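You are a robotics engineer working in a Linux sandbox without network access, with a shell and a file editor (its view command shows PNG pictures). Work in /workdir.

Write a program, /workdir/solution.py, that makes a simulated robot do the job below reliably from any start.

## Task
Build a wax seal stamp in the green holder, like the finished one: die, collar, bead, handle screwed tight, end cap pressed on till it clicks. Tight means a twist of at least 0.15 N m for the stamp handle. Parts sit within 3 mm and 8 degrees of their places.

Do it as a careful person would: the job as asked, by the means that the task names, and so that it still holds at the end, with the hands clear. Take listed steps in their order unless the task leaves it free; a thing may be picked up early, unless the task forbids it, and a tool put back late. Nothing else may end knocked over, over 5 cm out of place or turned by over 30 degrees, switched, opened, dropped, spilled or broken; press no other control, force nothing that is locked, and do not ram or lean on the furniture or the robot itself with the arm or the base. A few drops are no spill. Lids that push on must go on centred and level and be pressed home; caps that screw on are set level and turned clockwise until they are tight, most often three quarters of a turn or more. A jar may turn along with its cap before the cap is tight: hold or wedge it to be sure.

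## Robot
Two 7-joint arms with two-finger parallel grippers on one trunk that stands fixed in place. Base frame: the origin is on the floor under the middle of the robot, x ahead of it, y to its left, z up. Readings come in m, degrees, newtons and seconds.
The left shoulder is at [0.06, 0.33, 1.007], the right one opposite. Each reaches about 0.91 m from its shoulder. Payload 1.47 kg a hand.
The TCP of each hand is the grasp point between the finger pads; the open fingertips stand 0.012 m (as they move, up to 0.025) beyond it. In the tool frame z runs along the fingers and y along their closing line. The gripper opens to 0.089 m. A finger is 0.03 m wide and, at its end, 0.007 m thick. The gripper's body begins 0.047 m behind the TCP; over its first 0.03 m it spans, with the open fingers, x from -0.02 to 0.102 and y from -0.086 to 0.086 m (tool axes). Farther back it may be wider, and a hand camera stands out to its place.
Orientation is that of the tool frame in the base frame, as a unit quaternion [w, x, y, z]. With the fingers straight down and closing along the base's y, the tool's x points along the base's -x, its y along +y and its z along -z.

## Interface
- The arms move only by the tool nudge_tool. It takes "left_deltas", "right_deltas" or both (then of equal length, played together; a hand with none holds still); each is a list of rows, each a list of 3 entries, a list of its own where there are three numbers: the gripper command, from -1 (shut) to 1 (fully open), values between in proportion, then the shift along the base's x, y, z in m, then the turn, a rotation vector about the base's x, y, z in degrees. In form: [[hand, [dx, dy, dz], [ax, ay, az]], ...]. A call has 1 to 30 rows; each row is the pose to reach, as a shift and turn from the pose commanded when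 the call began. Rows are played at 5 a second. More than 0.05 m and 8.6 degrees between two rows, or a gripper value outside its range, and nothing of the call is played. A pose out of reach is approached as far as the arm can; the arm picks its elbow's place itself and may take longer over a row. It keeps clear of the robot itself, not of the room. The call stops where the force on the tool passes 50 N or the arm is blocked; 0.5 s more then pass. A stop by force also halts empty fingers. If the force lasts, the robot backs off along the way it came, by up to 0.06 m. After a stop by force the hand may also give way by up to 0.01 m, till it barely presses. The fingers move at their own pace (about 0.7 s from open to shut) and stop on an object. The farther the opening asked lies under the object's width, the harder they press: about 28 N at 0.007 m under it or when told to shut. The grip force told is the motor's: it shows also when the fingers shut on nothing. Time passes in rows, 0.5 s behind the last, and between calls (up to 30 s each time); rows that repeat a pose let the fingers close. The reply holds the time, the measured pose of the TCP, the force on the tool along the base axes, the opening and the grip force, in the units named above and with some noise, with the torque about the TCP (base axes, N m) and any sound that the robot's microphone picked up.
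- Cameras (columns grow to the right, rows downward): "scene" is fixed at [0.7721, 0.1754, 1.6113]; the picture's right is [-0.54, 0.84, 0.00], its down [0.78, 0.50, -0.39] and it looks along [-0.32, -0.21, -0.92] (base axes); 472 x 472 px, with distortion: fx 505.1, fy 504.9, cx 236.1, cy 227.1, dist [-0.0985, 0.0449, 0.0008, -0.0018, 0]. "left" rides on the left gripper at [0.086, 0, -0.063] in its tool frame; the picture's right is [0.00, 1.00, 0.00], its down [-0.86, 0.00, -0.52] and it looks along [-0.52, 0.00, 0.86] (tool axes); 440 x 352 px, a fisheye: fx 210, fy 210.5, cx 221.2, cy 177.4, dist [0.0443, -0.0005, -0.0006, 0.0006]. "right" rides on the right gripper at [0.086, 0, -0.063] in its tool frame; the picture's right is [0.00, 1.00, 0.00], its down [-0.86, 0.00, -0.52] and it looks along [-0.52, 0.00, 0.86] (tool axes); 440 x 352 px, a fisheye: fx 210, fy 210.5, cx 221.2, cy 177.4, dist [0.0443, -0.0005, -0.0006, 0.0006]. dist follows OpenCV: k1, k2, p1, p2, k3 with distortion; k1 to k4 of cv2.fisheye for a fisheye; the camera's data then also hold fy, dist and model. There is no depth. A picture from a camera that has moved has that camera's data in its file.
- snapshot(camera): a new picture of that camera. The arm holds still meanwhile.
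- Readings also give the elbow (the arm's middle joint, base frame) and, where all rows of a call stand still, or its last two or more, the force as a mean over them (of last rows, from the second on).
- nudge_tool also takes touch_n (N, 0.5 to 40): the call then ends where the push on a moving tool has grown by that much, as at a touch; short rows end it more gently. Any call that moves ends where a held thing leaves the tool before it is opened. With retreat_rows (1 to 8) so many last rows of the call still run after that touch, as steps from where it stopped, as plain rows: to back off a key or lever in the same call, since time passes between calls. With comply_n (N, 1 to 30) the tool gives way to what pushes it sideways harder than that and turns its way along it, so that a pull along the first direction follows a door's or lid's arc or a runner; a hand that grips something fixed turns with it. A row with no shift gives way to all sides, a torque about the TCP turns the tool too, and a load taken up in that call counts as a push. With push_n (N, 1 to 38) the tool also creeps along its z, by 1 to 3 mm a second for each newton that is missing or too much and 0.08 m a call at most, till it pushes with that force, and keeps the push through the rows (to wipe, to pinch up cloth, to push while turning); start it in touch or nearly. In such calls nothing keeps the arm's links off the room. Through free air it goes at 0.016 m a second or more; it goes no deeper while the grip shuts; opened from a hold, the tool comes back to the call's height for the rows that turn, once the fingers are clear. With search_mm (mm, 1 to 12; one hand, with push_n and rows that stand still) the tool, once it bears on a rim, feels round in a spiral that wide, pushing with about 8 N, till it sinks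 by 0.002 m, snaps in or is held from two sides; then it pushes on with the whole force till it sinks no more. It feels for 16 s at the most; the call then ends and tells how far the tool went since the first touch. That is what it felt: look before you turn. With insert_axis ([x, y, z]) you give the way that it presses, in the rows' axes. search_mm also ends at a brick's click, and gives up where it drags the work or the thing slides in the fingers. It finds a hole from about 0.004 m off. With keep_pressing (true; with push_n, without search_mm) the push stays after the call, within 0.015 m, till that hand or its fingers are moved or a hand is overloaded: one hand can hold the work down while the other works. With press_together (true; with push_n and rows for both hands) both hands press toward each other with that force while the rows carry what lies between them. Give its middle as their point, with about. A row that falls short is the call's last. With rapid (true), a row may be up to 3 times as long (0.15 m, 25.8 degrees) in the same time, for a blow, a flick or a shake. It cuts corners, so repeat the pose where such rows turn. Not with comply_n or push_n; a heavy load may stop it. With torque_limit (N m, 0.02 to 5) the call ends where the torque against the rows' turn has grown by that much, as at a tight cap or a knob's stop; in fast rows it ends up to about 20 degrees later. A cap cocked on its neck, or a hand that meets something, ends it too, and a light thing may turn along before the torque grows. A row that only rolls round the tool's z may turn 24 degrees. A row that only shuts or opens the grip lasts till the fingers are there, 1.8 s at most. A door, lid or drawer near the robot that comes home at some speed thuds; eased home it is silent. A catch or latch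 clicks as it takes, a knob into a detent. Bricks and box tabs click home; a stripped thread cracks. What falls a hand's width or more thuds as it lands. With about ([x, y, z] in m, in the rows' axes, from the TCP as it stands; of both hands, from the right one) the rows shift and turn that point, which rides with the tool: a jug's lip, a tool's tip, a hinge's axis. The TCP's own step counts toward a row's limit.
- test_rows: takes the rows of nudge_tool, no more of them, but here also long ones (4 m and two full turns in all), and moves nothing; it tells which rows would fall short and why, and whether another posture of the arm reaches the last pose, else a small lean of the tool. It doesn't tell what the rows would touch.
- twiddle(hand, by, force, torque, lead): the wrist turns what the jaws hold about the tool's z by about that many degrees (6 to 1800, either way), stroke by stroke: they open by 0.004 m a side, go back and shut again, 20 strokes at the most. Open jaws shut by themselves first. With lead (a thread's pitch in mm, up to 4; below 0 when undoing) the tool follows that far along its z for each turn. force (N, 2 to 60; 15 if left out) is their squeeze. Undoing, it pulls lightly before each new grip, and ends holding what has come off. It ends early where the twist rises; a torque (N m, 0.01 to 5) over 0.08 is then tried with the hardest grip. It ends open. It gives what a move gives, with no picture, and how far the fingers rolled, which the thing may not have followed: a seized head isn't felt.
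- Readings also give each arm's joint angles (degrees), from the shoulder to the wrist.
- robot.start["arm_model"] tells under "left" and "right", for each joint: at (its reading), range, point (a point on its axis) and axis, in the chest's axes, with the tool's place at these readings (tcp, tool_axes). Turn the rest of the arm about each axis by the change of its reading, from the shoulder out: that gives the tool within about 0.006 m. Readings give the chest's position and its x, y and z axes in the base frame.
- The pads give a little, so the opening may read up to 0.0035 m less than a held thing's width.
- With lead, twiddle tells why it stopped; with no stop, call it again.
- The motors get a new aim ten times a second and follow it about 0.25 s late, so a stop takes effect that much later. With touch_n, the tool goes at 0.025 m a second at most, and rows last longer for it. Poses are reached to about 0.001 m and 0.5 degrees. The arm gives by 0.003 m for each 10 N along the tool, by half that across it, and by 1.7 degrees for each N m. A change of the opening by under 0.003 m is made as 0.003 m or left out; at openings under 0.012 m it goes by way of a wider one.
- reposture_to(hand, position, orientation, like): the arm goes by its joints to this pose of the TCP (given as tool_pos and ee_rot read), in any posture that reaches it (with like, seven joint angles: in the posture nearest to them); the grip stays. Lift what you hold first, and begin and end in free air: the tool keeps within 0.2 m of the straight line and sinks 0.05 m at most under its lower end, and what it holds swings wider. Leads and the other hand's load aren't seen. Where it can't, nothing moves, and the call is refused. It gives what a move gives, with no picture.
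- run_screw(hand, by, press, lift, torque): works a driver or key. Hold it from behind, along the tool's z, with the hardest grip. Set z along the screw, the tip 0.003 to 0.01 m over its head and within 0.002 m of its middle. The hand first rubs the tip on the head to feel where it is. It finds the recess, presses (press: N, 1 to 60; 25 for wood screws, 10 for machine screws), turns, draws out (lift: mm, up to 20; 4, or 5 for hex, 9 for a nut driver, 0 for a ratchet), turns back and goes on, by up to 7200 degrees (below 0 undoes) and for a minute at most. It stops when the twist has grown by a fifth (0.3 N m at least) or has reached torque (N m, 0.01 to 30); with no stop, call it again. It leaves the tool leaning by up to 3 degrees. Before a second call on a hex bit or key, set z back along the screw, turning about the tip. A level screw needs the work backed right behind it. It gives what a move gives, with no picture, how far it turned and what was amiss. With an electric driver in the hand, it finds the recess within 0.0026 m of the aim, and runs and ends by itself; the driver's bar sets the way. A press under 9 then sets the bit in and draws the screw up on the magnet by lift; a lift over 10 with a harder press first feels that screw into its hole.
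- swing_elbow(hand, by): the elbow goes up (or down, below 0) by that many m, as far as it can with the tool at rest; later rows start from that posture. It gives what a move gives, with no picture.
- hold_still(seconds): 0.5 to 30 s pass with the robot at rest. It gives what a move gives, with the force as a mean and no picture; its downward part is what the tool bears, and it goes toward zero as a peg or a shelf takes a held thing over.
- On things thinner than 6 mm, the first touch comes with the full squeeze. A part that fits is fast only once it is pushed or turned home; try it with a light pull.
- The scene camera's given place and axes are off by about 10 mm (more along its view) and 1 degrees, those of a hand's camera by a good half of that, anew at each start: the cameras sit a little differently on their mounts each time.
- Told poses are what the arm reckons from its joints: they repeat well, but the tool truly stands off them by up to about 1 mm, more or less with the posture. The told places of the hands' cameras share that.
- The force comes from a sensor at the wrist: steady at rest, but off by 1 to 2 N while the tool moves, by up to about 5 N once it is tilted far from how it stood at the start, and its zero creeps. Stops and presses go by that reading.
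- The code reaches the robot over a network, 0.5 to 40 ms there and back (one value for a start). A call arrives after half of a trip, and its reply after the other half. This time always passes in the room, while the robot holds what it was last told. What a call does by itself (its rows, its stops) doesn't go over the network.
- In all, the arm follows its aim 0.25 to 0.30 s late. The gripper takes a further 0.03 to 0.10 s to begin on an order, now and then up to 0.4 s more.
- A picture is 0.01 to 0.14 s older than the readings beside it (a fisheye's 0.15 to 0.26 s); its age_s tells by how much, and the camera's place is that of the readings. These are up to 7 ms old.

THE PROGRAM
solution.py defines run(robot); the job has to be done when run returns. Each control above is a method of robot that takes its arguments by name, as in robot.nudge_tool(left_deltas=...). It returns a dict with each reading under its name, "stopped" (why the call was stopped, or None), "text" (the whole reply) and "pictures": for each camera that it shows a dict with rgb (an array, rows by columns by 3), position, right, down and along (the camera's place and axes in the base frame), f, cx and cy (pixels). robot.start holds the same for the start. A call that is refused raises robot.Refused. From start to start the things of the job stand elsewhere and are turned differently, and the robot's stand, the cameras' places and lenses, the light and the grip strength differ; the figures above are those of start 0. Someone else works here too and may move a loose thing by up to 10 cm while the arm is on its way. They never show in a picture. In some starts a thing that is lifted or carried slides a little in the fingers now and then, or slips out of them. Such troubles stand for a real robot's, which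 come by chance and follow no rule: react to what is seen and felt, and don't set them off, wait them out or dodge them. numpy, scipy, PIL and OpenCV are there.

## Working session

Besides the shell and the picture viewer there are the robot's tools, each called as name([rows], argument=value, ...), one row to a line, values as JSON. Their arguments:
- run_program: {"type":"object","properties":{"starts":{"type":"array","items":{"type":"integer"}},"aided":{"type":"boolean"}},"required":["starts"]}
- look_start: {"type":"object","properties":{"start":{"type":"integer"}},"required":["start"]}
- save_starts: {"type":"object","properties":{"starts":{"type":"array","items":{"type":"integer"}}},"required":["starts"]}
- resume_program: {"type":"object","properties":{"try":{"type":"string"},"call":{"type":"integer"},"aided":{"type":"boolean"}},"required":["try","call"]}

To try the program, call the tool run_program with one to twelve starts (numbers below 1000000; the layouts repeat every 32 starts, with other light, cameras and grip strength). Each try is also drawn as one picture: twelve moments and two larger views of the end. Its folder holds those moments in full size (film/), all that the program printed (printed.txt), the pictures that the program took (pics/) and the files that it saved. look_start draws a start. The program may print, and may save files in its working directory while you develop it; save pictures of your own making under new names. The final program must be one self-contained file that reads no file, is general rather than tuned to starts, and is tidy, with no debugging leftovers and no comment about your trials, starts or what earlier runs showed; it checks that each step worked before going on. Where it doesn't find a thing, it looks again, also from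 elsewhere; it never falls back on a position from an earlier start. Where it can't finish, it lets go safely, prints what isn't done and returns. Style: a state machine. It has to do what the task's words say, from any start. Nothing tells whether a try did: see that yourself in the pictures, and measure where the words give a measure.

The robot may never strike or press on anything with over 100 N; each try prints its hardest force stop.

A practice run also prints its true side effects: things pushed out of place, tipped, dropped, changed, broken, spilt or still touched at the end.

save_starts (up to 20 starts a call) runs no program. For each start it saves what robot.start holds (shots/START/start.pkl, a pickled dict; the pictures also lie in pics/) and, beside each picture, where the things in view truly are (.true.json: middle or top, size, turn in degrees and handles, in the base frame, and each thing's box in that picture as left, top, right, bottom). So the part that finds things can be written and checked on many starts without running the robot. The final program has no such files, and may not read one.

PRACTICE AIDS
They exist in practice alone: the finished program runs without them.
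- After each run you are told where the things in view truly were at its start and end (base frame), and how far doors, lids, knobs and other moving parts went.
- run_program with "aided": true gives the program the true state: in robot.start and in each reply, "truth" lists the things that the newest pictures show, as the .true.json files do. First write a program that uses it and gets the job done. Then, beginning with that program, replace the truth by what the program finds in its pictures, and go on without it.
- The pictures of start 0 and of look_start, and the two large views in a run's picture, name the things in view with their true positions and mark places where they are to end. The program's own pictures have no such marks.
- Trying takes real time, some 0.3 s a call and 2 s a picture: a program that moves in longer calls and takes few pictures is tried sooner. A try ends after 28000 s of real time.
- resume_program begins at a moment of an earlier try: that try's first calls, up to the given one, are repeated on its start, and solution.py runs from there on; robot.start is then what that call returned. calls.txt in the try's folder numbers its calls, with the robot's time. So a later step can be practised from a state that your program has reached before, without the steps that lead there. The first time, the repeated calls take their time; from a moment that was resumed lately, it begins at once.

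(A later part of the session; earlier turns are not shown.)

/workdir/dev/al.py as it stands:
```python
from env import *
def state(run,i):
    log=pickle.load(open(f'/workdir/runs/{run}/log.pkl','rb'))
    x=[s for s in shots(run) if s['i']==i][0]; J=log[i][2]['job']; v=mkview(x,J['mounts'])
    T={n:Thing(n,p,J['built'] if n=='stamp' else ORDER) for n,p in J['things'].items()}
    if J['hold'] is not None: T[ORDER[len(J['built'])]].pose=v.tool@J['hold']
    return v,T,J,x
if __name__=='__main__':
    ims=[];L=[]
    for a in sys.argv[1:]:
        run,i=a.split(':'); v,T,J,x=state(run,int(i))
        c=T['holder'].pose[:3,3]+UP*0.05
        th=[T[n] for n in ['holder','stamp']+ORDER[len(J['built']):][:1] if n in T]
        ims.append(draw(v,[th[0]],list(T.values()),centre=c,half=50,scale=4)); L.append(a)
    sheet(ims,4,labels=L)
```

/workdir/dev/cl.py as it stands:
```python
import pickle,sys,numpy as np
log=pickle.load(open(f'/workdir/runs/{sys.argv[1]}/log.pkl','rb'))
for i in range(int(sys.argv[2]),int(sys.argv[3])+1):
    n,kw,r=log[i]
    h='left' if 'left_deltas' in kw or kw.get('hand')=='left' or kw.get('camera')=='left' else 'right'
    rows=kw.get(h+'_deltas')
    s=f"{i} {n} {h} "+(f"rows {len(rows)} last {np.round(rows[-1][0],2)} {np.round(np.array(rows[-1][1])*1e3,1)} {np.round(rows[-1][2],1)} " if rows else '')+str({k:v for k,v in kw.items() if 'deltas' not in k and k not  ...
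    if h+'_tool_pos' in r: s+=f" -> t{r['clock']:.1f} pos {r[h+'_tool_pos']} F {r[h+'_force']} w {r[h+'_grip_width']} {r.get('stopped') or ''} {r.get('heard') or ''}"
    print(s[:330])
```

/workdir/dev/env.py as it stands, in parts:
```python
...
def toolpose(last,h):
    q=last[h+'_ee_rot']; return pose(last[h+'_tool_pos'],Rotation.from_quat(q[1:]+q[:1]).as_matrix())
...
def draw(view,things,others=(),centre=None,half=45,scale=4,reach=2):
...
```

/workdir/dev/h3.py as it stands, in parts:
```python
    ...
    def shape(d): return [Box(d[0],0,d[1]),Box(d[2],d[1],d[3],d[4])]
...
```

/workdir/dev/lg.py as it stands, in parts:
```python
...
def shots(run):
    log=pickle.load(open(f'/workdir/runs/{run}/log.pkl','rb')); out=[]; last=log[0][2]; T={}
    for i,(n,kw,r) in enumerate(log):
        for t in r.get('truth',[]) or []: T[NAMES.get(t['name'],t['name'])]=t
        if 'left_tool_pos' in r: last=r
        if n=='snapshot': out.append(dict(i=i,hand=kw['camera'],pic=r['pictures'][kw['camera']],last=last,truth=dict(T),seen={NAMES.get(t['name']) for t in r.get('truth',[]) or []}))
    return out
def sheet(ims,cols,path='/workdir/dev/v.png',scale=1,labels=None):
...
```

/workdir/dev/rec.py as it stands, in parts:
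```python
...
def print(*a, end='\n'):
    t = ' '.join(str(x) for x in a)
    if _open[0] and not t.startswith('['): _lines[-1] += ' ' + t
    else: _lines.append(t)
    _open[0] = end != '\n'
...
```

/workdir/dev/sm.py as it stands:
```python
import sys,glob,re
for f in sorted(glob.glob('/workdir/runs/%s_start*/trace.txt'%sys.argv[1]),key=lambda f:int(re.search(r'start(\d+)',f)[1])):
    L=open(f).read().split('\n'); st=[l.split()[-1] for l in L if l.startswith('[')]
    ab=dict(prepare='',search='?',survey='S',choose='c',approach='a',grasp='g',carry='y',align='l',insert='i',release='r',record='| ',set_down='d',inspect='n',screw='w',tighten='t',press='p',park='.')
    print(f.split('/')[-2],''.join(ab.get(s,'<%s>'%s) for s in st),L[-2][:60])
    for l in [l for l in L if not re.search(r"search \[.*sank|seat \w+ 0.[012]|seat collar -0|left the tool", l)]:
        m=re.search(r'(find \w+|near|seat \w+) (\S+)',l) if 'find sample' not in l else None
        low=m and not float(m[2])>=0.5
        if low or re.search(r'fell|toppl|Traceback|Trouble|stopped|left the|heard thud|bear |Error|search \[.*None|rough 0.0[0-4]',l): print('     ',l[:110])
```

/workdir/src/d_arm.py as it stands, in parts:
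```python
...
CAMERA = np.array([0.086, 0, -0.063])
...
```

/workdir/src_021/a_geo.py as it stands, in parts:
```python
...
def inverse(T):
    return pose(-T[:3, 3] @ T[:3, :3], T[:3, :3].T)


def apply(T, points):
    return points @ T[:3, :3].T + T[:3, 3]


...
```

```bash
cd /workdir; sed -i 's/^    for l in L:$/    for l in [l for l in L if not re.search(r"search \\[.*sank|seat \\w+ 0.[012]|seat collar -0|left the tool", l)]:/' dev/sm.py; python3 dev/sm.py 026 | cut -c1-330
```

```text
026_start56 Scagylir| ca?ncagylir| cagylir| cagydncagyliwtr| agyd<SAB-toppled>?ncacagydncacagydncagylipr| . The stamp is built.
         near 0.02 [-5.8 -2.5]
         toppled cap [0.576, 0.093, 0.766] 180 34.0
      [131] SAB-toppled
         rough 0.014
         rough 0.01
         rough 0.046
026_start58 Scagylir| cagylir| cagylir| cagydncagyliwtr| agyd<SAB-toppled>?ncagydncagylipr| . The stamp is built.
         near 0.42 [-3.2 -3. ]
         search [1.37 0.39] rest -1.4 [-1.7, -2.7, 9.0] None
         toppled cap [0.594, 0.152, 0.773] 90 -108.0
      [113] SAB-toppled
         find cap 0.49 *[0.595 0.151 0.773]L 0.26 [0.597 0.15  0.765]U
         rough 0.024
026_start59 Sca?ncagylir| cagylir| cagylir| cagydncagydncagyliwtr| agyd<SAB-toppled>?ncagydncagylipr| . The stamp is built.
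         near 0.0 [0.3 0.8]
         toppled cap [0.614, 0.069, 0.773] 90 63.0
      [149] SAB-toppled
         rough 0.025
026_start60 Scagylir| cagylir| cagylir| cagydncagyliwtr| agyd<SAB-toppled>?ncagydncagylipr| . The stamp is built.
         toppled cap [0.687, -0.131, 0.773] 90 -103.0
      [116] SAB-toppled
         rough 0.022
026_start61 Scagylir| cagy?ncagy?ncagylir| cagylir| cagydncagyliwtr| agyd<SAB-toppled>?ncagydncagy?ncagylipr| . The stamp is built.
         search [-1.61  2.49] rest -0.6 [-0.7, -4.4, 5.6] None
      The collar left the fingers.
      The collar left the fingers.
         near 0.48 [-0.8 -0.2]
         toppled cap [0.668, 0.088, 0.773] 90 64.0
      [156] SAB-toppled
         rough 0.022
      The cap left the fingers.
         seat cap -0.0
026_start63 Sca?ncagylir| cag?ncag?ncag?ncag?S?ncag?ncacag?ncac<recover>.?S?S?nca?ncaca<give_up>. Not done: collar, bead, handle, cap
         find holder 0.38 *[ 0.657 -0.102  0.773]U
         near 0.0 [ 1.  -2.4]
         find handle 0
         find handle 0
         find handle 0.22 *[0.529 0.058 0.789]U
         find collar 0.44 *[ 0.844 -0.188  0.766]U 0.40 [ 0.848 -0.185  0.77 ]L
         near 0.47 [ 1.  -0.9]
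         near 0.49 [ 1.9 -0.8]
         find collar 0.46 *[ 0.862 -0.095  0.77 ]L
      Trouble: no way to take the collar
         find collar 0
         find collar 0.40 [ 0.861 -0.094  0.77 ]L 0.37 *[ 0.809 -0.053  0.77 ]L
         near 0.27 [2.8 6.5]
         find collar 0.40 *[ 0.862 -0.094  0.77 ]L 0.36 [ 0.809 -0.053  0.77 ]L
         near 0.48 [ 5.6 -6.2]
```

```bash
cd /workdir; grep -v " pic " runs/026_start63/trace.txt | cut -c1-150 | head -110
```

```text
[0 0s] prepare
[2 6s] survey
   find holder 0.38 *[ 0.657 -0.102  0.773]U
   find sample 0.58 *[ 0.64  -0.214  0.81 ]U
   find bead 0.94 *[ 0.553 -0.146  0.767]U 0.54 [ 0.556 -0.147  0.773]L
   find handle 0.78 *[0.52  0.072 0.774]L 0.28 [0.875 0.259 0.774]L 0.28 [0.9   0.257 0.774]L
   find die 0.90 *[0.673 0.045 0.784]U 0.26 [ 0.863 -0.154  0.769]L 0.24 [0.615 0.142 0.784]U
   find cap 0.91 *[0.613 0.141 0.765]U 0.37 [0.615 0.142 0.773]L 0.27 [ 0.865 -0.15   0.765]U
   find collar 0.78 *[0.594 0.044 0.766]U 0.48 [0.596 0.042 0.77 ]L 0.47 [ 0.846 -0.187  0.77 ]L
[24 55s] choose
die right mount [32.  8.  0.] 0 False [17.  8.  0.] [ 0.66 -0.1 ]
[25 55s] approach
   near 0.0 [ 1.  -2.4]
[27 90s] search
   find die 0.90 *[0.746 0.032 0.784]U 0.22 [0.749 0.018 0.772]L
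[36 111s] inspect
   find die 0.91 *[0.746 0.031 0.784]U 0.22 [0.73  0.038 0.769]L
[42 130s] choose
die left mount [-24.  15.   0.] 0 False [-36.  15.   0.] [ 0.66 -0.1 ]
[43 130s] approach
   near 0.95 [ 0.  -0.3]
[45 138s] grasp
[48 143s] carry
[49 147s] align
   hold [-0.32 -0.33] slid 0.0 0.8 [0.57]
   holder [-0.86 -1.85] 1.0
[50 147s] insert
   first [-0.44  0.27] entry -3.2 rest 1.6
   search [-2.34  1.47] rest 0.4 [0.3, 0.6, 0.6] stopped in row 3 (left hand): it sank and bears again, or is held from two sides; the commanded pose 
[53 158s] release
   holder [-0.53  0.24] 0.99    seat die 0.95
[56 162s] record
[56 162s] choose
collar right mount [20.  0.  0.] 0 False [20. -0.  0.] [ 0.66 -0.11]
[59 170s] approach
   near 0.85 [-1.  -0.9]
[61 177s] grasp
[66 186s] search
   find collar 0.69 *[0.593 0.044 0.766]U 0.56 [0.593 0.04  0.77 ]L
[74 205s] inspect
   find collar 0.86 *[0.593 0.043 0.766]U 0.45 [0.594 0.04  0.77 ]L
   find handle 0
[80 224s] choose
collar right mount [-10.   0.   0.] 0 False [20. -0.  0.] [ 0.66 -0.11]
[83 232s] approach
   near 0.89 [0.5 1.6]
[85 239s] grasp
[90 248s] search
   find collar 0.68 *[0.593 0.044 0.766]U 0.54 [0.594 0.04  0.77 ]L
[98 266s] inspect
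   find collar 0.86 *[0.593 0.043 0.766]U 0.44 [0.596 0.046 0.77 ]L
   find handle 0
[104 285s] choose
collar right mount [-40.   0.   0.] 0 False [20. -0.  0.] [ 0.66 -0.11]
[107 293s] approach
   near 0.72 [0.3 2. ]
[109 300s] grasp
[114 309s] search
   find collar 0.67 *[0.593 0.043 0.766]U 0.55 [0.593 0.04  0.77 ]L
[122 327s] inspect
   find collar 0.85 *[0.593 0.043 0.766]U 0.44 [0.596 0.041 0.77 ]L
   find handle 0.22 *[0.529 0.058 0.789]U
[128 346s] choose
collar right mount [140.   0.   0.] 0 False [20. -0.  0.] [ 0.66 -0.11]
[132 356s] approach
   near 0.74 [1.8 1.7]
[135 365s] grasp
[140 374s] search
[140 374s] survey
   find holder 0.99 *[ 0.665 -0.105  0.773]U
   find sample 0.58 *[ 0.64  -0.214  0.81 ]U
   find bead 0.96 *[ 0.553 -0.146  0.767]U 0.49 [ 0.555 -0.144  0.773]L
   find handle 0.79 *[0.52  0.072 0.774]L 0.41 [0.891 0.388 0.774]L 0.24 [0.866 0.346 0.789]U
   find cap 0.91 *[0.613 0.141 0.765]U 0.35 [0.615 0.142 0.773]L 0.26 [ 0.864 -0.15   0.765]U
   find collar 0.79 [0.594 0.044 0.766]U 0.52 *[ 0.85  -0.184  0.77 ]L 0.52 [0.596 0.042 0.77 ]L
[163 428s] search
   find collar 0.61 *[ 0.847 -0.188  0.77 ]L 0.49 [ 0.851 -0.187  0.766]U 0.45 [ 0.862 -0.078  0.77 ]L
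[171 470s] inspect
   find collar 0.44 *[ 0.844 -0.188  0.766]U 0.40 [ 0.848 -0.185  0.77 ]L
[177 488s] choose
collar right mount [10. 25.  0.] -10 False [20. 25.  0.] [ 0.67 -0.1 ]
[178 488s] approach
   near 0.47 [ 1.  -0.9]
[180 496s] grasp
[185 504s] search
   find collar 0.65 *[ 0.847 -0.189  0.77 ]L 0.53 [ 0.851 -0.187  0.766]U 0.51 [ 0.851 -0.187  0.766]U
[191 516s] inspect
   find collar 0.51 *[ 0.846 -0.184  0.77 ]L 0.45 [ 0.844 -0.187  0.766]U
[197 534s] choose
collar right lay [62. 45.  0.] -11 False [66. 45.  0.] [ 0.72 -0.26]
[198 534s] approach
   near 0.49 [ 1.9 -0.8]
[200 544s] choose
collar right lay [-22.  35.   0.] -11 True [28. 35.  0.] [0.71 0.01]
[201 544s] approach
   near 0.55 [-1.5 -3.4]
[203 553s] grasp
[208 562s] search
   find collar 0.65 [ 0.847 -0.188  0.77 ]L 0.62 *[ 0.824 -0.068  0.77 ]L 0.56 [ 0.85  -0.187  0.766]U
[214 573s] inspect
   find collar 0.46 *[ 0.862 -0.095  0.77 ]L
[220 591s] choose
collar right lay [-20.  45.   0.] -11 True [-2. 45.  0.] [0.7  0.01]
[221 591s] approach
   near 0.52 [-1.3 -0. ]
[223 601s] choose
Trouble: no way to take the collar
[223 601s] recover
[223 601s] park
[227 612s] search
```

```bash
cd /workdir/dev; python3 cl.py 026_start63 59 66; python3 cl.py 026_start63 85 89;python3 cl.py 026_start63 109 113; grep " pic " ../runs/026_start63/trace.txt | sed -n 7,12p; python3 - <<'E'
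from env import *
from al import state
ims=[];L=[]
for run,i in [('026_start63',61),('026_start63',85),('026_start63',109),('026_start63',135)]:
    v,T,J,x=state(run,i)
    ims.append(draw(v,[T['collar']],list(T.values()),half=90,scale=2)); L.append(run+':%d'%i)
    print(J['mounts']['right']*1e3, J['mounts']['left']*1e3)
sheet(ims,4,labels=L)
E
```

```text
59 test_rows right rows 13 last -0.47 [ 268.5  316.4 -195.9] [-0.1 -0.2 20.4] {}
60 nudge_tool right rows 28 last -0.18 [ 199.   467.9 -195.5] [-0.1 -0.2 20.1] {} -> t176.7 pos [0.5989, 0.0477, 0.8345] F [0.0, -0.2, -0.1] w 0.0364  
61 snapshot right {}
62 nudge_tool right rows 4 last -0.18 [ 1.2 -1.2 -5.7] [0. 0. 0.] {} -> t178.2 pos [0.5998, 0.0467, 0.8289] F [0.1, 0.0, -0.1] w 0.0364  
63 nudge_tool right rows 9 last -0.18 [  0.   0. -30.] [0. 0. 0.] {'touch_n': 4} -> t180.5 pos [0.5998, 0.0466, 0.7983] F [-0.1, 0.1, 0.0] w 0.0364  
64 nudge_tool right rows 3 last -0.74 [0. 0. 0.] [0. 0. 0.] {} -> t181.9 pos [0.5995, 0.0464, 0.7994] F [0.1, 0.2, 0.0] w 0.0116  
65 nudge_tool right rows 3 last -0.42 [0. 0. 0.] [0. 0. 0.] {} -> t183.2 pos [0.5995, 0.0464, 0.7994] F [0.1, 0.0, -0.1] w 0.0256  
66 nudge_tool right rows 9 last -0.42 [ 0.  0. 45.] [0. 0. 0.] {} -> t185.6 pos [0.6002, 0.0463, 0.8442] F [-0.2, 0.2, -0.3] w 0.0256  
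85 snapshot right {}
86 nudge_tool right rows 4 last -0.18 [ 1.1 -1.9 -5.1] [0. 0. 0.] {} -> t240.4 pos [0.6006, 0.0431, 0.8288] F [0.0, 0.0, -0.2] w 0.0364  
87 nudge_tool right rows 9 last -0.18 [  0.   0. -30.] [0. 0. 0.] {'touch_n': 4} -> t242.7 pos [0.6005, 0.043, 0.7988] F [0.1, 0.0, 0.1] w 0.0364  
88 nudge_tool right rows 3 last -0.74 [0. 0. 0.] [0. 0. 0.] {} -> t244.1 pos [0.6005, 0.043, 0.7987] F [0.0, -0.1, 0.1] w 0.0116  
89 nudge_tool right rows 3 last -0.42 [0. 0. 0.] [0. 0. 0.] {} -> t245.6 pos [0.6005, 0.0429, 0.7987] F [0.1, 0.0, 0.1] w 0.0256  
109 snapshot right {}
110 nudge_tool right rows 4 last -0.18 [-1.5 -1.4 -5.1] [0. 0. 0.] {} -> t301.5 pos [0.5987, 0.0404, 0.8287] F [0.2, 0.1, -0.2] w 0.0364  
111 nudge_tool right rows 9 last -0.18 [  0.   0. -30.] [0. 0. 0.] {'touch_n': 4} -> t303.9 pos [0.5988, 0.0402, 0.7986] F [0.1, 0.3, -0.1] w 0.0364  
112 nudge_tool right rows 3 last -0.74 [0. 0. 0.] [0. 0. 0.] {} -> t305.2 pos [0.5988, 0.0402, 0.7986] F [0.1, 0.3, -0.3] w 0.0116  
113 nudge_tool right rows 3 last -0.42 [0. 0. 0.] [0. 0. 0.] {} -> t306.6 pos [0.5988, 0.0402, 0.7986] F [0.1, 0.3, -0.1] w 0.0256  
   pic 61 true-believed [-0.5 -1.7  0. ] tilt 0 yaw 67.0
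   pic 76 true-believed [0.8 0.4 0. ] tilt 0 yaw 67.0
   pic 78 true-believed [0.8 0.4 0. ] tilt 0 yaw 67.0
   pic 80 true-believed [0.8 0.4 0. ] tilt 0 yaw 67.0
   pic 85 true-believed [0.9 0.7 0. ] tilt 0 yaw 67.0
   pic 100 true-believed [0.7 0.4 0. ] tilt 0 yaw 67.0
[  6.05   7.38 -27.97  11.52  11.01   6.33] [-1.65  3.26 14.76  5.95  2.04 -0.14]
[  6.05   7.38 -27.97  11.52  11.01   6.33] [-1.65  3.26 14.76  5.95  2.04 -0.14]
[  6.05   7.38 -27.97  11.52  11.01   6.33] [-1.65  3.26 14.76  5.95  2.04 -0.14]
[  6.05   7.38 -27.97  11.52  11.01   6.33] [-1.65  3.26 14.76  5.95  2.04 -0.14]
```

```bash
cd /workdir/dev; python3 - <<'E'
from env import *
import os
for f in sorted(glob.glob('/workdir/runs/02[1-6]*/log.pkl')):
    run=f.split('/')[-2]; log=pickle.load(open(f,'rb')); out=run
    S=shots(run)
    for h in ('left','right'):
        d=np.array([apply(inverse(toolpose(x['last'],h)),np.array(x['pic']['position']))-CAMERA for x in S if x['hand']==h])*1e3
        J=[log[s['i']][2]['job'] for s in S][10]
        out+=f'  {h[0]} {np.round(np.median(d,0),1)} max {np.abs(d-np.median(d,0)).max():.1f} mount {np.round(J["mounts"][h][:3]*1e3)}'
    print(out)
E
```

```text
021_start12  l [ 0.8  0.7 -0.2] max 1.8 mount [-2.  5.  3.]  r [-0.3 -0.7 -0.6] max 1.3 mount [ 5.  0. -7.]
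021_start13  l [ 0.   0.6 -0.3] max 1.1 mount [ 3. -1. -6.]  r [ 0.2 -0.5 -0.4] max 0.7 mount [ 4.  0. -1.]
021_start16  l [-0.2  0.8 -0.3] max 1.4 mount [ 3. -7. -4.]  r [ 0.4 -0.7 -0.5] max 1.0 mount [-5.  4.  7.]
021_start17  l [ 0.9  0.1 -0.2] max 1.0 mount [ -3.   7. -14.]  r [-0.3 -0.2 -0.6] max 1.2 mount [ 1.  4. 14.]
021_start20  l [ 0.1  0.6 -0.3] max 1.0 mount [-3. -2. -0.]  r [ 0.4 -0.6 -0.5] max 0.8 mount [0. 1. 2.]
021_start25  l [ 0.4 -0.6 -0.3] max 1.1 mount [ 0.  2. -4.]  r [-0.   0.5 -0.5] max 1.1 mount [  2. -10.   7.]
021_start30  l [-0.4 -0.1 -0.4] max 1.0 mount [0. 1. 5.]  r [ 0.9  0.1 -0.3] max 0.9 mount [4. 6. 3.]
021_start7  l [-0.4  0.1 -0.3] max 0.6 mount [3. 0. 1.]  r [ 0.6 -0.3 -0.2] max 0.8 mount [6. 7. 3.]
022_start34  l [-0.5  0.2 -0.5] max 1.1 mount [ 4.  4. -4.]  r [ 0.9 -0.5 -0.3] max 1.5 mount [-3.  4. -3.]
022_start35  l [-0.4  0.4 -0.4] max 1.1 mount [-4.  0.  1.]  r [ 0.8 -0.5 -0.2] max 1.2 mount [ 1. -1. -6.]
022_start36  l [ 0.3  0.9 -0.3] max 1.2 mount [9. 0. 2.]  r [ 0.2 -0.8 -0.5] max 1.1 mount [-2.  7. -1.]
022_start38  l [-0.6 -0.  -0.4] max 1.2 mount [ 4.  2. -5.]  r [ 1.  -0.  -0.4] max 1.2 mount [-1. -3. -6.]
023_start40  l [-0.2 -0.3 -0.3] max 1.1 mount [-2.  3. 10.]  r [ 0.7  0.1 -0.3] max 1.1 mount [0. 1. 3.]
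023_start41  l [ 0.8 -0.7 -0.2] max 1.5 mount [-1. -3.  4.]  r [-0.2  0.8 -0.5] max 1.4 mount [ 7.  4. -1.]
023_start43  l [-0.3 -0.2 -0.3] max 0.9 mount [-4.  3. -1.]  r [ 0.9 -0.1 -0.4] max 1.3 mount [ 0. -1.  6.]
024_start40  l [-0.2 -0.3 -0.4] max 1.0 mount [-1.  3. 10.]  r [ 0.7  0.2 -0.3] max 1.0 mount [-0.  1.  3.]
024_start42  l [ 0.5 -0.5 -0.2] max 1.0 mount [-1. -1.  4.]  r [ 0.2  0.6 -0.4] max 1.0 mount [-0. -5.  4.]
024_start46  l [ 0.1  0.7 -0.3] max 1.1 mount [-2. -1. -8.]  r [ 0.2 -0.6 -0.4] max 1.0 mount [-2.  0. -9.]
025_start47  l [-0.  -0.4 -0.4] max 1.0 mount [-6. -4.  9.]  r [ 0.5  0.6 -0.3] max 1.8 mount [-4.  4. -4.]
025_start51  l [ 0.2  0.4 -0.3] max 1.3 mount [ 2.  4. -5.]  r [-0.  -0.5 -0.5] max 1.0 mount [-1. -4. -2.]
025_start54  l [ 0.   0.7 -0.4] max 1.0 mount [ 1. -0.  6.]  r [ 0.2 -0.7 -0.4] max 1.8 mount [-1.  1. -7.]
025_start55  l [-0.3 -0.6 -0.3] max 1.5 mount [3. 1. 9.]  r [ 0.7  0.6 -0.4] max 1.4 mount [ 2. -6. -9.]
026_start56  l [-0.5 -0.2 -0.4] max 1.1 mount [ 0. -2. -0.]  r [ 0.9  0.2 -0.3] max 1.0 mount [ 7.  5. -1.]
026_start58  l [ 0.6  0.6 -0.2] max 1.0 mount [-1.  4.  5.]  r [-0.5 -0.6 -0.5] max 1.5 mount [-4. -0.  1.]
026_start59  l [ 0.2  0.9 -0.4] max 1.3 mount [2. 6. 3.]  r [ 0.3 -0.8 -0.4] max 1.0 mount [ 2. -0.  4.]
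026_start60  l [ 1.   0.2 -0. ] max 1.5 mount [ -4.  -5. -12.]  r [-0.5 -0.  -0.4] max 1.0 mount [-1.  7.  1.]
026_start61  l [-2.8 -0.7  4.5] max 1.3 mount [ -1.  -2. -20.]  r [ 0.4  0.8 -0.4] max 1.4 mount [ 1.  7. -4.]
026_start63  l [-0.1  0.8 -0.4] max 1.5 mount [-2.  3. 15.]  r [-6.9 -0.5 11.8] max 1.1 mount [  6.   7. -28.]
```

save_starts(starts=[900,901,902,903,904,905,906,907,908,909,910,911,912,913,914,915,916,917,918,919])

```text
shots/900: start.pkl, pics/000_scene.true.json, pics/000_right.true.json, pics/000_left.true.json
shots/901: start.pkl, pics/000_scene.true.json, pics/000_right.true.json, pics/000_left.true.json
shots/902: start.pkl, pics/000_scene.true.json, pics/000_right.true.json, pics/000_left.true.json
shots/903: start.pkl, pics/000_scene.true.json, pics/000_right.true.json, pics/000_left.true.json
shots/904: start.pkl, pics/000_scene.true.json, pics/000_right.true.json, pics/000_left.true.json
shots/905: start.pkl, pics/000_scene.true.json, pics/000_right.true.json, pics/000_left.true.json
shots/906: start.pkl, pics/000_scene.true.json, pics/000_right.true.json, pics/000_left.true.json
shots/907: start.pkl, pics/000_scene.true.json, pics/000_right.true.json, pics/000_left.true.json
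shots/908: start.pkl, pics/000_scene.true.json, pics/000_right.true.json, pics/000_left.true.json
shots/909: start.pkl, pics/000_scene.true.json, pics/000_right.true.json, pics/000_left.true.json
shots/910: start.pkl, pics/000_scene.true.json, pics/000_right.true.json, pics/000_left.true.json
shots/911: start.pkl, pics/000_scene.true.json, pics/000_right.true.json, pics/000_left.true.json
shots/912: start.pkl, pics/000_scene.true.json, pics/000_right.true.json, pics/000_left.true.json
shots/913: start.pkl, pics/000_scene.true.json, pics/000_right.true.json, pics/000_left.true.json
shots/914: start.pkl, pics/000_scene.true.json, pics/000_right.true.json, pics/000_left.true.json
shots/915: start.pkl, pics/000_scene.true.json, pics/000_right.true.json, pics/000_left.true.json
shots/916: start.pkl, pics/000_scene.true.json, pics/000_right.true.json, pics/000_left.true.json
shots/917: start.pkl, pics/000_scene.true.json, pics/000_right.true.json, pics/000_left.true.json
shots/918: start.pkl, pics/000_scene.true.json, pics/000_right.true.json, pics/000_left.true.json
shots/919: start.pkl, pics/000_scene.true.json, pics/000_right.true.json, pics/000_left.true.json
```

save_starts(starts=[920,921,922,923,924,925,926,927,928,929,930,931,932,933,934,935,936,937,938,939])

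```text
shots/920: start.pkl, pics/000_scene.true.json, pics/000_right.true.json, pics/000_left.true.json
shots/921: start.pkl, pics/000_scene.true.json, pics/000_right.true.json, pics/000_left.true.json
shots/922: start.pkl, pics/000_scene.true.json, pics/000_right.true.json, pics/000_left.true.json
shots/923: start.pkl, pics/000_scene.true.json, pics/000_right.true.json, pics/000_left.true.json
shots/924: start.pkl, pics/000_scene.true.json, pics/000_right.true.json, pics/000_left.true.json
shots/925: start.pkl, pics/000_scene.true.json, pics/000_right.true.json, pics/000_left.true.json
shots/926: start.pkl, pics/000_scene.true.json, pics/000_right.true.json, pics/000_left.true.json
shots/927: start.pkl, pics/000_scene.true.json, pics/000_right.true.json, pics/000_left.true.json
shots/928: start.pkl, pics/000_scene.true.json, pics/000_right.true.json, pics/000_left.true.json
shots/929: start.pkl, pics/000_scene.true.json, pics/000_right.true.json, pics/000_left.true.json
shots/930: start.pkl, pics/000_scene.true.json, pics/000_right.true.json, pics/000_left.true.json
shots/931: start.pkl, pics/000_scene.true.json, pics/000_right.true.json, pics/000_left.true.json
shots/932: start.pkl, pics/000_scene.true.json, pics/000_right.true.json, pics/000_left.true.json
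shots/933: start.pkl, pics/000_scene.true.json, pics/000_right.true.json, pics/000_left.true.json
shots/934: start.pkl, pics/000_scene.true.json, pics/000_right.true.json, pics/000_left.true.json
shots/935: start.pkl, pics/000_scene.true.json, pics/000_right.true.json, pics/000_left.true.json
shots/936: start.pkl, pics/000_scene.true.json, pics/000_right.true.json, pics/000_left.true.json
shots/937: start.pkl, pics/000_scene.true.json, pics/000_right.true.json, pics/000_left.true.json
shots/938: start.pkl, pics/000_scene.true.json, pics/000_right.true.json, pics/000_left.true.json
shots/939: start.pkl, pics/000_scene.true.json, pics/000_right.true.json, pics/000_left.true.json
```

```bash
cd /workdir/dev; python3 - <<'E'
from env import *
D=[];N=[];A=[];F=[]
starts=[(f.split('/')[-2],pickle.load(open(f,'rb'))) for f in glob.glob('/workdir/shots/*/start.pkl')]+[(r,pickle.load(open(f'/workdir/runs/{r}/log.pkl','rb'))[0][2]) for r in ('026_start61','026_start63')]
for n,s in starts:
    for h in ('left','right'):
        T=toolpose(s,h); p=s['pictures'][h]; D.append((apply(inverse(T),np.array(p['position']))-CAMERA)*1e3); N.append(n+h[0]); A.append(np.array(p['along'])@T[:3,:3]); F.append([p['f'],p['cx'],p['cy'],*p['rgb'].shape[:2]])
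D=np.array(D); big=np.linalg.norm(D,axis=1)>1.6
print(len(D),'normal mean',D[~big].mean(0),'sd',D[~big].std(0),'max',np.abs(D[~big]).max(0))
for n,d in zip(np.array(N)[big],D[big]): print(n,d)
print('along',np.min(A,0),np.max(A,0),'f',np.min(F,0),np.max(F,0))
print([ (k,np.round(np.min([s[k] for n,s in starts],0),3),np.round(np.max([s[k] for n,s in starts],0),3)) for k in ('chest position','left_tool_pos','right_tool_pos','left_grip_width')])
E
```

```text
148 normal mean [ 0.2   0.04 -0.39] sd [0.64 0.62 0.19] max [1.43 1.2  0.9 ]
914r [2.7  0.52 0.8 ]
23r [-1.52 -0.92  2.93]
933l [-2.5 -0.8  3.2]
916r [2.48 0.7  1.32]
026_start61l [-2.9  0.9  4.5]
026_start63r [-6.9   1.04 11.84]
along [-0.52 -0.    0.85] [-0.52  0.    0.86] f [210.  221.2 177.4 352.  440. ] [210.  221.2 177.4 352.  440. ]
[('chest position', array([-0.  , -0.  ,  1.01]), array([0.  , 0.  , 1.01])), ('left_tool_pos', array([0.3 , 0.05, 1.01]), array([0.56, 0.65, 1.11])), ('right_tool_pos', array([ 0.35, -0.67,  0.98]), array([ 0.55, -0.09,  1.11])), ('left_grip_width', np.float64(0.089), np.float64(0.089))]
```

```bash
cd /workdir && wc -l src/*.py && cat dev/build.sh && cat src/a_geo.py src/d_arm.py
```

```text
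   77 src/a_geo.py
  181 src/b_shapes.py
  319 src/c_vision.py
  160 src/d_arm.py
  249 src/e_plan.py
  483 src/f_job.py
 1469 total
#!/bin/bash
cd /workdir
if [ "$1" = final ]; then cat src/[a-f]_*.py > solution.py; else
(cat src/[a-f]_*.py; python3 - <<'P'
import re
s=open('/workdir/src/f_job.py').read()
print('STATES =',re.findall(r'def (\w+)\(self\):',s[s.index('---- states'):]))
P
cat dev/rec.py
if [ -n "$1" ]; then echo "SAB = '$1'; TOPPLE = '$2'.split()"; cat dev/sab.py; fi) > solution.py; fi
python3 -c "import ast;ast.parse(open('/workdir/solution.py').read())"
from collections import Counter, namedtuple

import cv2
import numpy as np
from scipy import ndimage
from scipy.spatial.transform import Rotation

MM = 0.001
UP = np.array([0.0, 0.0, 1.0])
TABLE = 0.76


# ---------------------------------------------------------------- geometry

def unit(v):
    return v / (np.linalg.norm(v, axis=-1, keepdims=True) + 1e-12)


def wrap(degrees, period=360.0):
    return (degrees + period / 2) % period - period / 2


def turn(rotvec):
    return Rotation.from_rotvec(rotvec).as_matrix()


def pose(position, rotation=None):
    T = np.eye(4)
    T[:3, 3] = position
    if rotation is not None:
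        T[:3, :3] = rotation
    return T


def inverse(T):
    return pose(-T[:3, 3] @ T[:3, :3], T[:3, :3].T)


def apply(T, points):
    return points @ T[:3, :3].T + T[:3, 3]


def shifted(T, shift):
    return pose(T[:3, 3] + shift, T[:3, :3])


def euler(yaw, pitch=0.0, roll=0.0):
    return Rotation.from_euler("ZYX", [yaw, pitch, roll], degrees=True).as_matrix()


def hand_rotation(heading, tilt=0.0, lean=0.0):
    """Fingers down, camera toward `heading`; `tilt` swings them toward the camera, `lean` sideways."""
    return euler(heading, -tilt, 180.0 + lean)


def hand_angles(T):
    yaw, pitch, roll = Rotation.from_matrix(T[:3, :3]).as_euler("ZYX", degrees=True)
    return np.array([yaw, -pitch, wrap(roll - 180.0)])


def bearing(v):
    return np.degrees(np.arctan2(v[1], v[0]))


def gap(a, b):
    """Distance and angle between two poses."""
    angle = Rotation.from_matrix(a[:3, :3] @ b[:3, :3].T).magnitude()
    return np.linalg.norm(a[:3, 3] - b[:3, 3]), np.degrees(angle)


def between(a, b, step):
    """Even steps from pose a to pose b, each at most `step` and 7 degrees; a itself is left out."""
    distance, angle = gap(a, b)
    count = int(max(distance / step, angle / 7)) + 1
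    swing = Rotation.from_matrix(b[:3, :3] @ a[:3, :3].T).as_rotvec()
    return [pose(a[:3, 3] * (1 - s) + b[:3, 3] * s, turn(swing * s) @ a[:3, :3]) for s in np.arange(1, count + 1) / count]


# ---------------------------------------------------------------- arms

FULL_OPENING = 0.089
ARM_LENGTH, WRIST_BEHIND, WRIST_ASIDE = 0.649, 0.247, 0.076
EASY_POSTURE = [0, -20, 0, 125, 0, 75, 0]
CAMERA = np.array([0.086, 0, -0.063])
CRUISE = TABLE + 0.175
THREAD_PITCH = 1.25


class Trouble(Exception):
    """A step didn't go as it was meant to."""


class Arm:
    """One arm with its gripper and camera. `readings` is shared by both arms."""

    def __init__(self, robot, readings, name, side):
        self.robot, self.readings, self.name, self.side = robot, readings, name, side
        self.shoulder = np.add(readings["chest position"], readings["arm_model"][name]["point"][0])
        self.home = pose([0.40, 0.42 * side, 1.03], hand_rotation(0))
        self.mount, self.offset = np.zeros(6), np.zeros(3)
        self.opening, self.commanded, self.sounds = FULL_OPENING, self.pose, ""

    @property
    def pose(self):
        """The measured tool pose, shifted to agree with the told place of the camera."""
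        w, x, y, z = self.readings[self.name + "_ee_rot"]
        return pose(self.offset + self.readings[self.name + "_tool_pos"], Rotation.from_quat([x, y, z, w]).as_matrix())

    @property
    def width(self):
        return self.readings[self.name + "_grip_width"]

    @property
    def force(self):
        return np.array(self.readings[self.name + "_force"])

    def call(self, control, goal=None, **arguments):
        """Runs a control that moves the arm, and keeps track of the pose that is then commanded."""
        reply = getattr(self.robot, control)(**arguments)
        self.readings.update(reply)
        self.sounds += reply.get("heard") or ""
        arrived = goal is not None and not reply["stopped"] and np.less(gap(self.pose, goal), (2 * MM, 1)).all()
        self.commanded = goal if arrived else self.pose
        return reply

    def look(self):
        picture = self.robot.snapshot(camera=self.name)["pictures"][self.name]
        change = picture["position"] - apply(self.pose, CAMERA)
        self.offset, self.commanded = self.offset + change, shifted(self.commanded, change)
        return View(picture, self.mount, self.pose, self.width)

    def slack(self, T):
        """How much farther the arm could stretch at this tool pose."""
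        x, y, z = apply(inverse(T), self.shoulder) + UP * WRIST_BEHIND
        return ARM_LENGTH - np.hypot(np.hypot(x, y) - WRIST_ASIDE, z)

    def within_reach(self, T, slack):
        """The pose, drawn in toward the shoulder till the arm has that much slack."""
        inward = unit((self.shoulder - T[:3, 3]) * [1, 1, 0])
        for _ in range(150):
            if self.slack(T) >= slack:
                break
            T = shifted(T, inward * 2 * MM)
        return T

    def outward(self, point):
        return bearing(point - self.shoulder)

    def angles(self, T):
        """Heading, tilt and lean, the heading counted so that it never passes the shoulder's side."""
        angles, outward = hand_angles(T), self.outward(T[:3, 3])
        angles[0] = outward + wrap(angles[0] - outward)
        return angles

    def route(self, goal):
        """Poses that lead up, over everything and down to the goal, drawn in where out of reach."""
        start = self.commanded
        a, b = self.angles(start), self.angles(goal)
        way = []
        for s in np.linspace(0, 1, int(np.abs(b - a).max() / 30) + 2):
            T = pose(start[:3, 3] * (1 - s) + goal[:3, 3] * s, hand_rotation(*(a + s * (b - a))))
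            T[2, 3] = max(T[2, 3], CRUISE)
            way.append(self.within_reach(T, min(0.008, self.slack(start), self.slack(goal)) - 1e-4))
        return way + [goal]

    def rows(self, poses):
        start, rows, before = self.commanded, [], np.zeros(3)
        for T in poses:
            vector = Rotation.from_matrix(T[:3, :3] @ start[:3, :3].T).as_rotvec(degrees=True)
            before = min(vector, vector - 360 * unit(vector), key=lambda v: np.linalg.norm(v - before))
            rows.append([2 * self.opening / FULL_OPENING - 1, (T[:3, 3] - start[:3, 3]).tolist(), before.tolist()])
        return {self.name + "_deltas": rows}

    def can_follow(self, way):
        return "would fall short" not in self.robot.test_rows(**self.rows(way))["text"]

    def follow(self, way, step=0.03, rest=3, **guard):
        """Moves through the poses. Returns the last reply, whose "stopped" tells why it ended early."""
        poses, here, heading = [], self.commanded, np.zeros(3)
        for T in way:
            course = T[:3, 3] - here[:3, 3]
            if poses and unit(course) @ heading < 0.7:
                poses.append(here)
            poses += between(here, T, step)
            here, heading = T, unit(course)
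        poses += [here] * rest
        while poses:
            count = len(poses) if len(poses) <= 30 else min(30, len(poses) - rest - 1)
            if np.any(np.greater(gap(self.commanded, poses[0]), (0.045, 8.4))):
                raise Trouble("the %s arm fell short of its way" % self.name)
            reply = self.call("nudge_tool", poses[count - 1], **self.rows(poses[:count]), **guard)
            poses = [] if reply["stopped"] else poses[count:]
        return reply

    def go(self, way, step=0.03):
        """Moves through free air and checks that the hand has arrived."""
        reply = self.follow(way, step)
        distance, angle = gap(self.pose, way[-1])
        if reply["stopped"] or distance > 0.004 or angle > 2:
            raise Trouble(reply["stopped"] or "the %s arm fell short" % self.name)

    def feel(self, T, force, step=MM):
        """Moves toward the pose till the tool meets `force`. Returns the reply."""
        course = unit((T - self.commanded)[:3, 3])
        reply = self.follow([T], step, rest=1, touch_n=force)
        if "row's line" in (reply["stopped"] or ""):
            self.commanded = shifted(T, course * (course @ (self.pose - T)[:3, 3]))
        return reply

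    def grip(self, opening):
        self.opening = float(np.clip(opening, 0, FULL_OPENING))
        self.follow([self.commanded], rest=2)

    def twiddle(self, degrees, torque):
        """Turns the handle on its thread. Returns how far, and whether the twist rose to `torque`."""
        reply = self.call("twiddle", hand=self.name, by=degrees, force=15, torque=torque,
                          lead=float(np.copysign(THREAD_PITCH, degrees)))
        self.opening = self.width
        print("   twiddle", degrees, torque, reply["fingers rolled"], bool(reply["stopped"]), round(self.pose[2, 3], 4))
        return reply["fingers rolled"], "twist" in (reply["stopped"] or "")

    @property
    def parked(self):
        return gap(self.pose, self.home)[0] < 0.01

    def go_home(self):
        """Parks the arm at its own side, in an easy posture."""
        if not self.parked:
            way = self.route(self.home)
            self.follow(way if self.can_follow(way) else [way[0], self.within_reach(shifted(way[0], UP * 0.1), 0.008)])
        if not self.parked or np.abs(np.subtract(self.readings[self.name + "_joint angles"], EASY_POSTURE)).max() > 50:
            self.reposture()

    def reposture(self):
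        x, y, z, w = Rotation.from_matrix(self.home[:3, :3]).as_quat()
        self.call("reposture_to", hand=self.name, position=self.home[:3, 3].tolist(),
                  orientation=[w, x, y, z], like=EASY_POSTURE)
```

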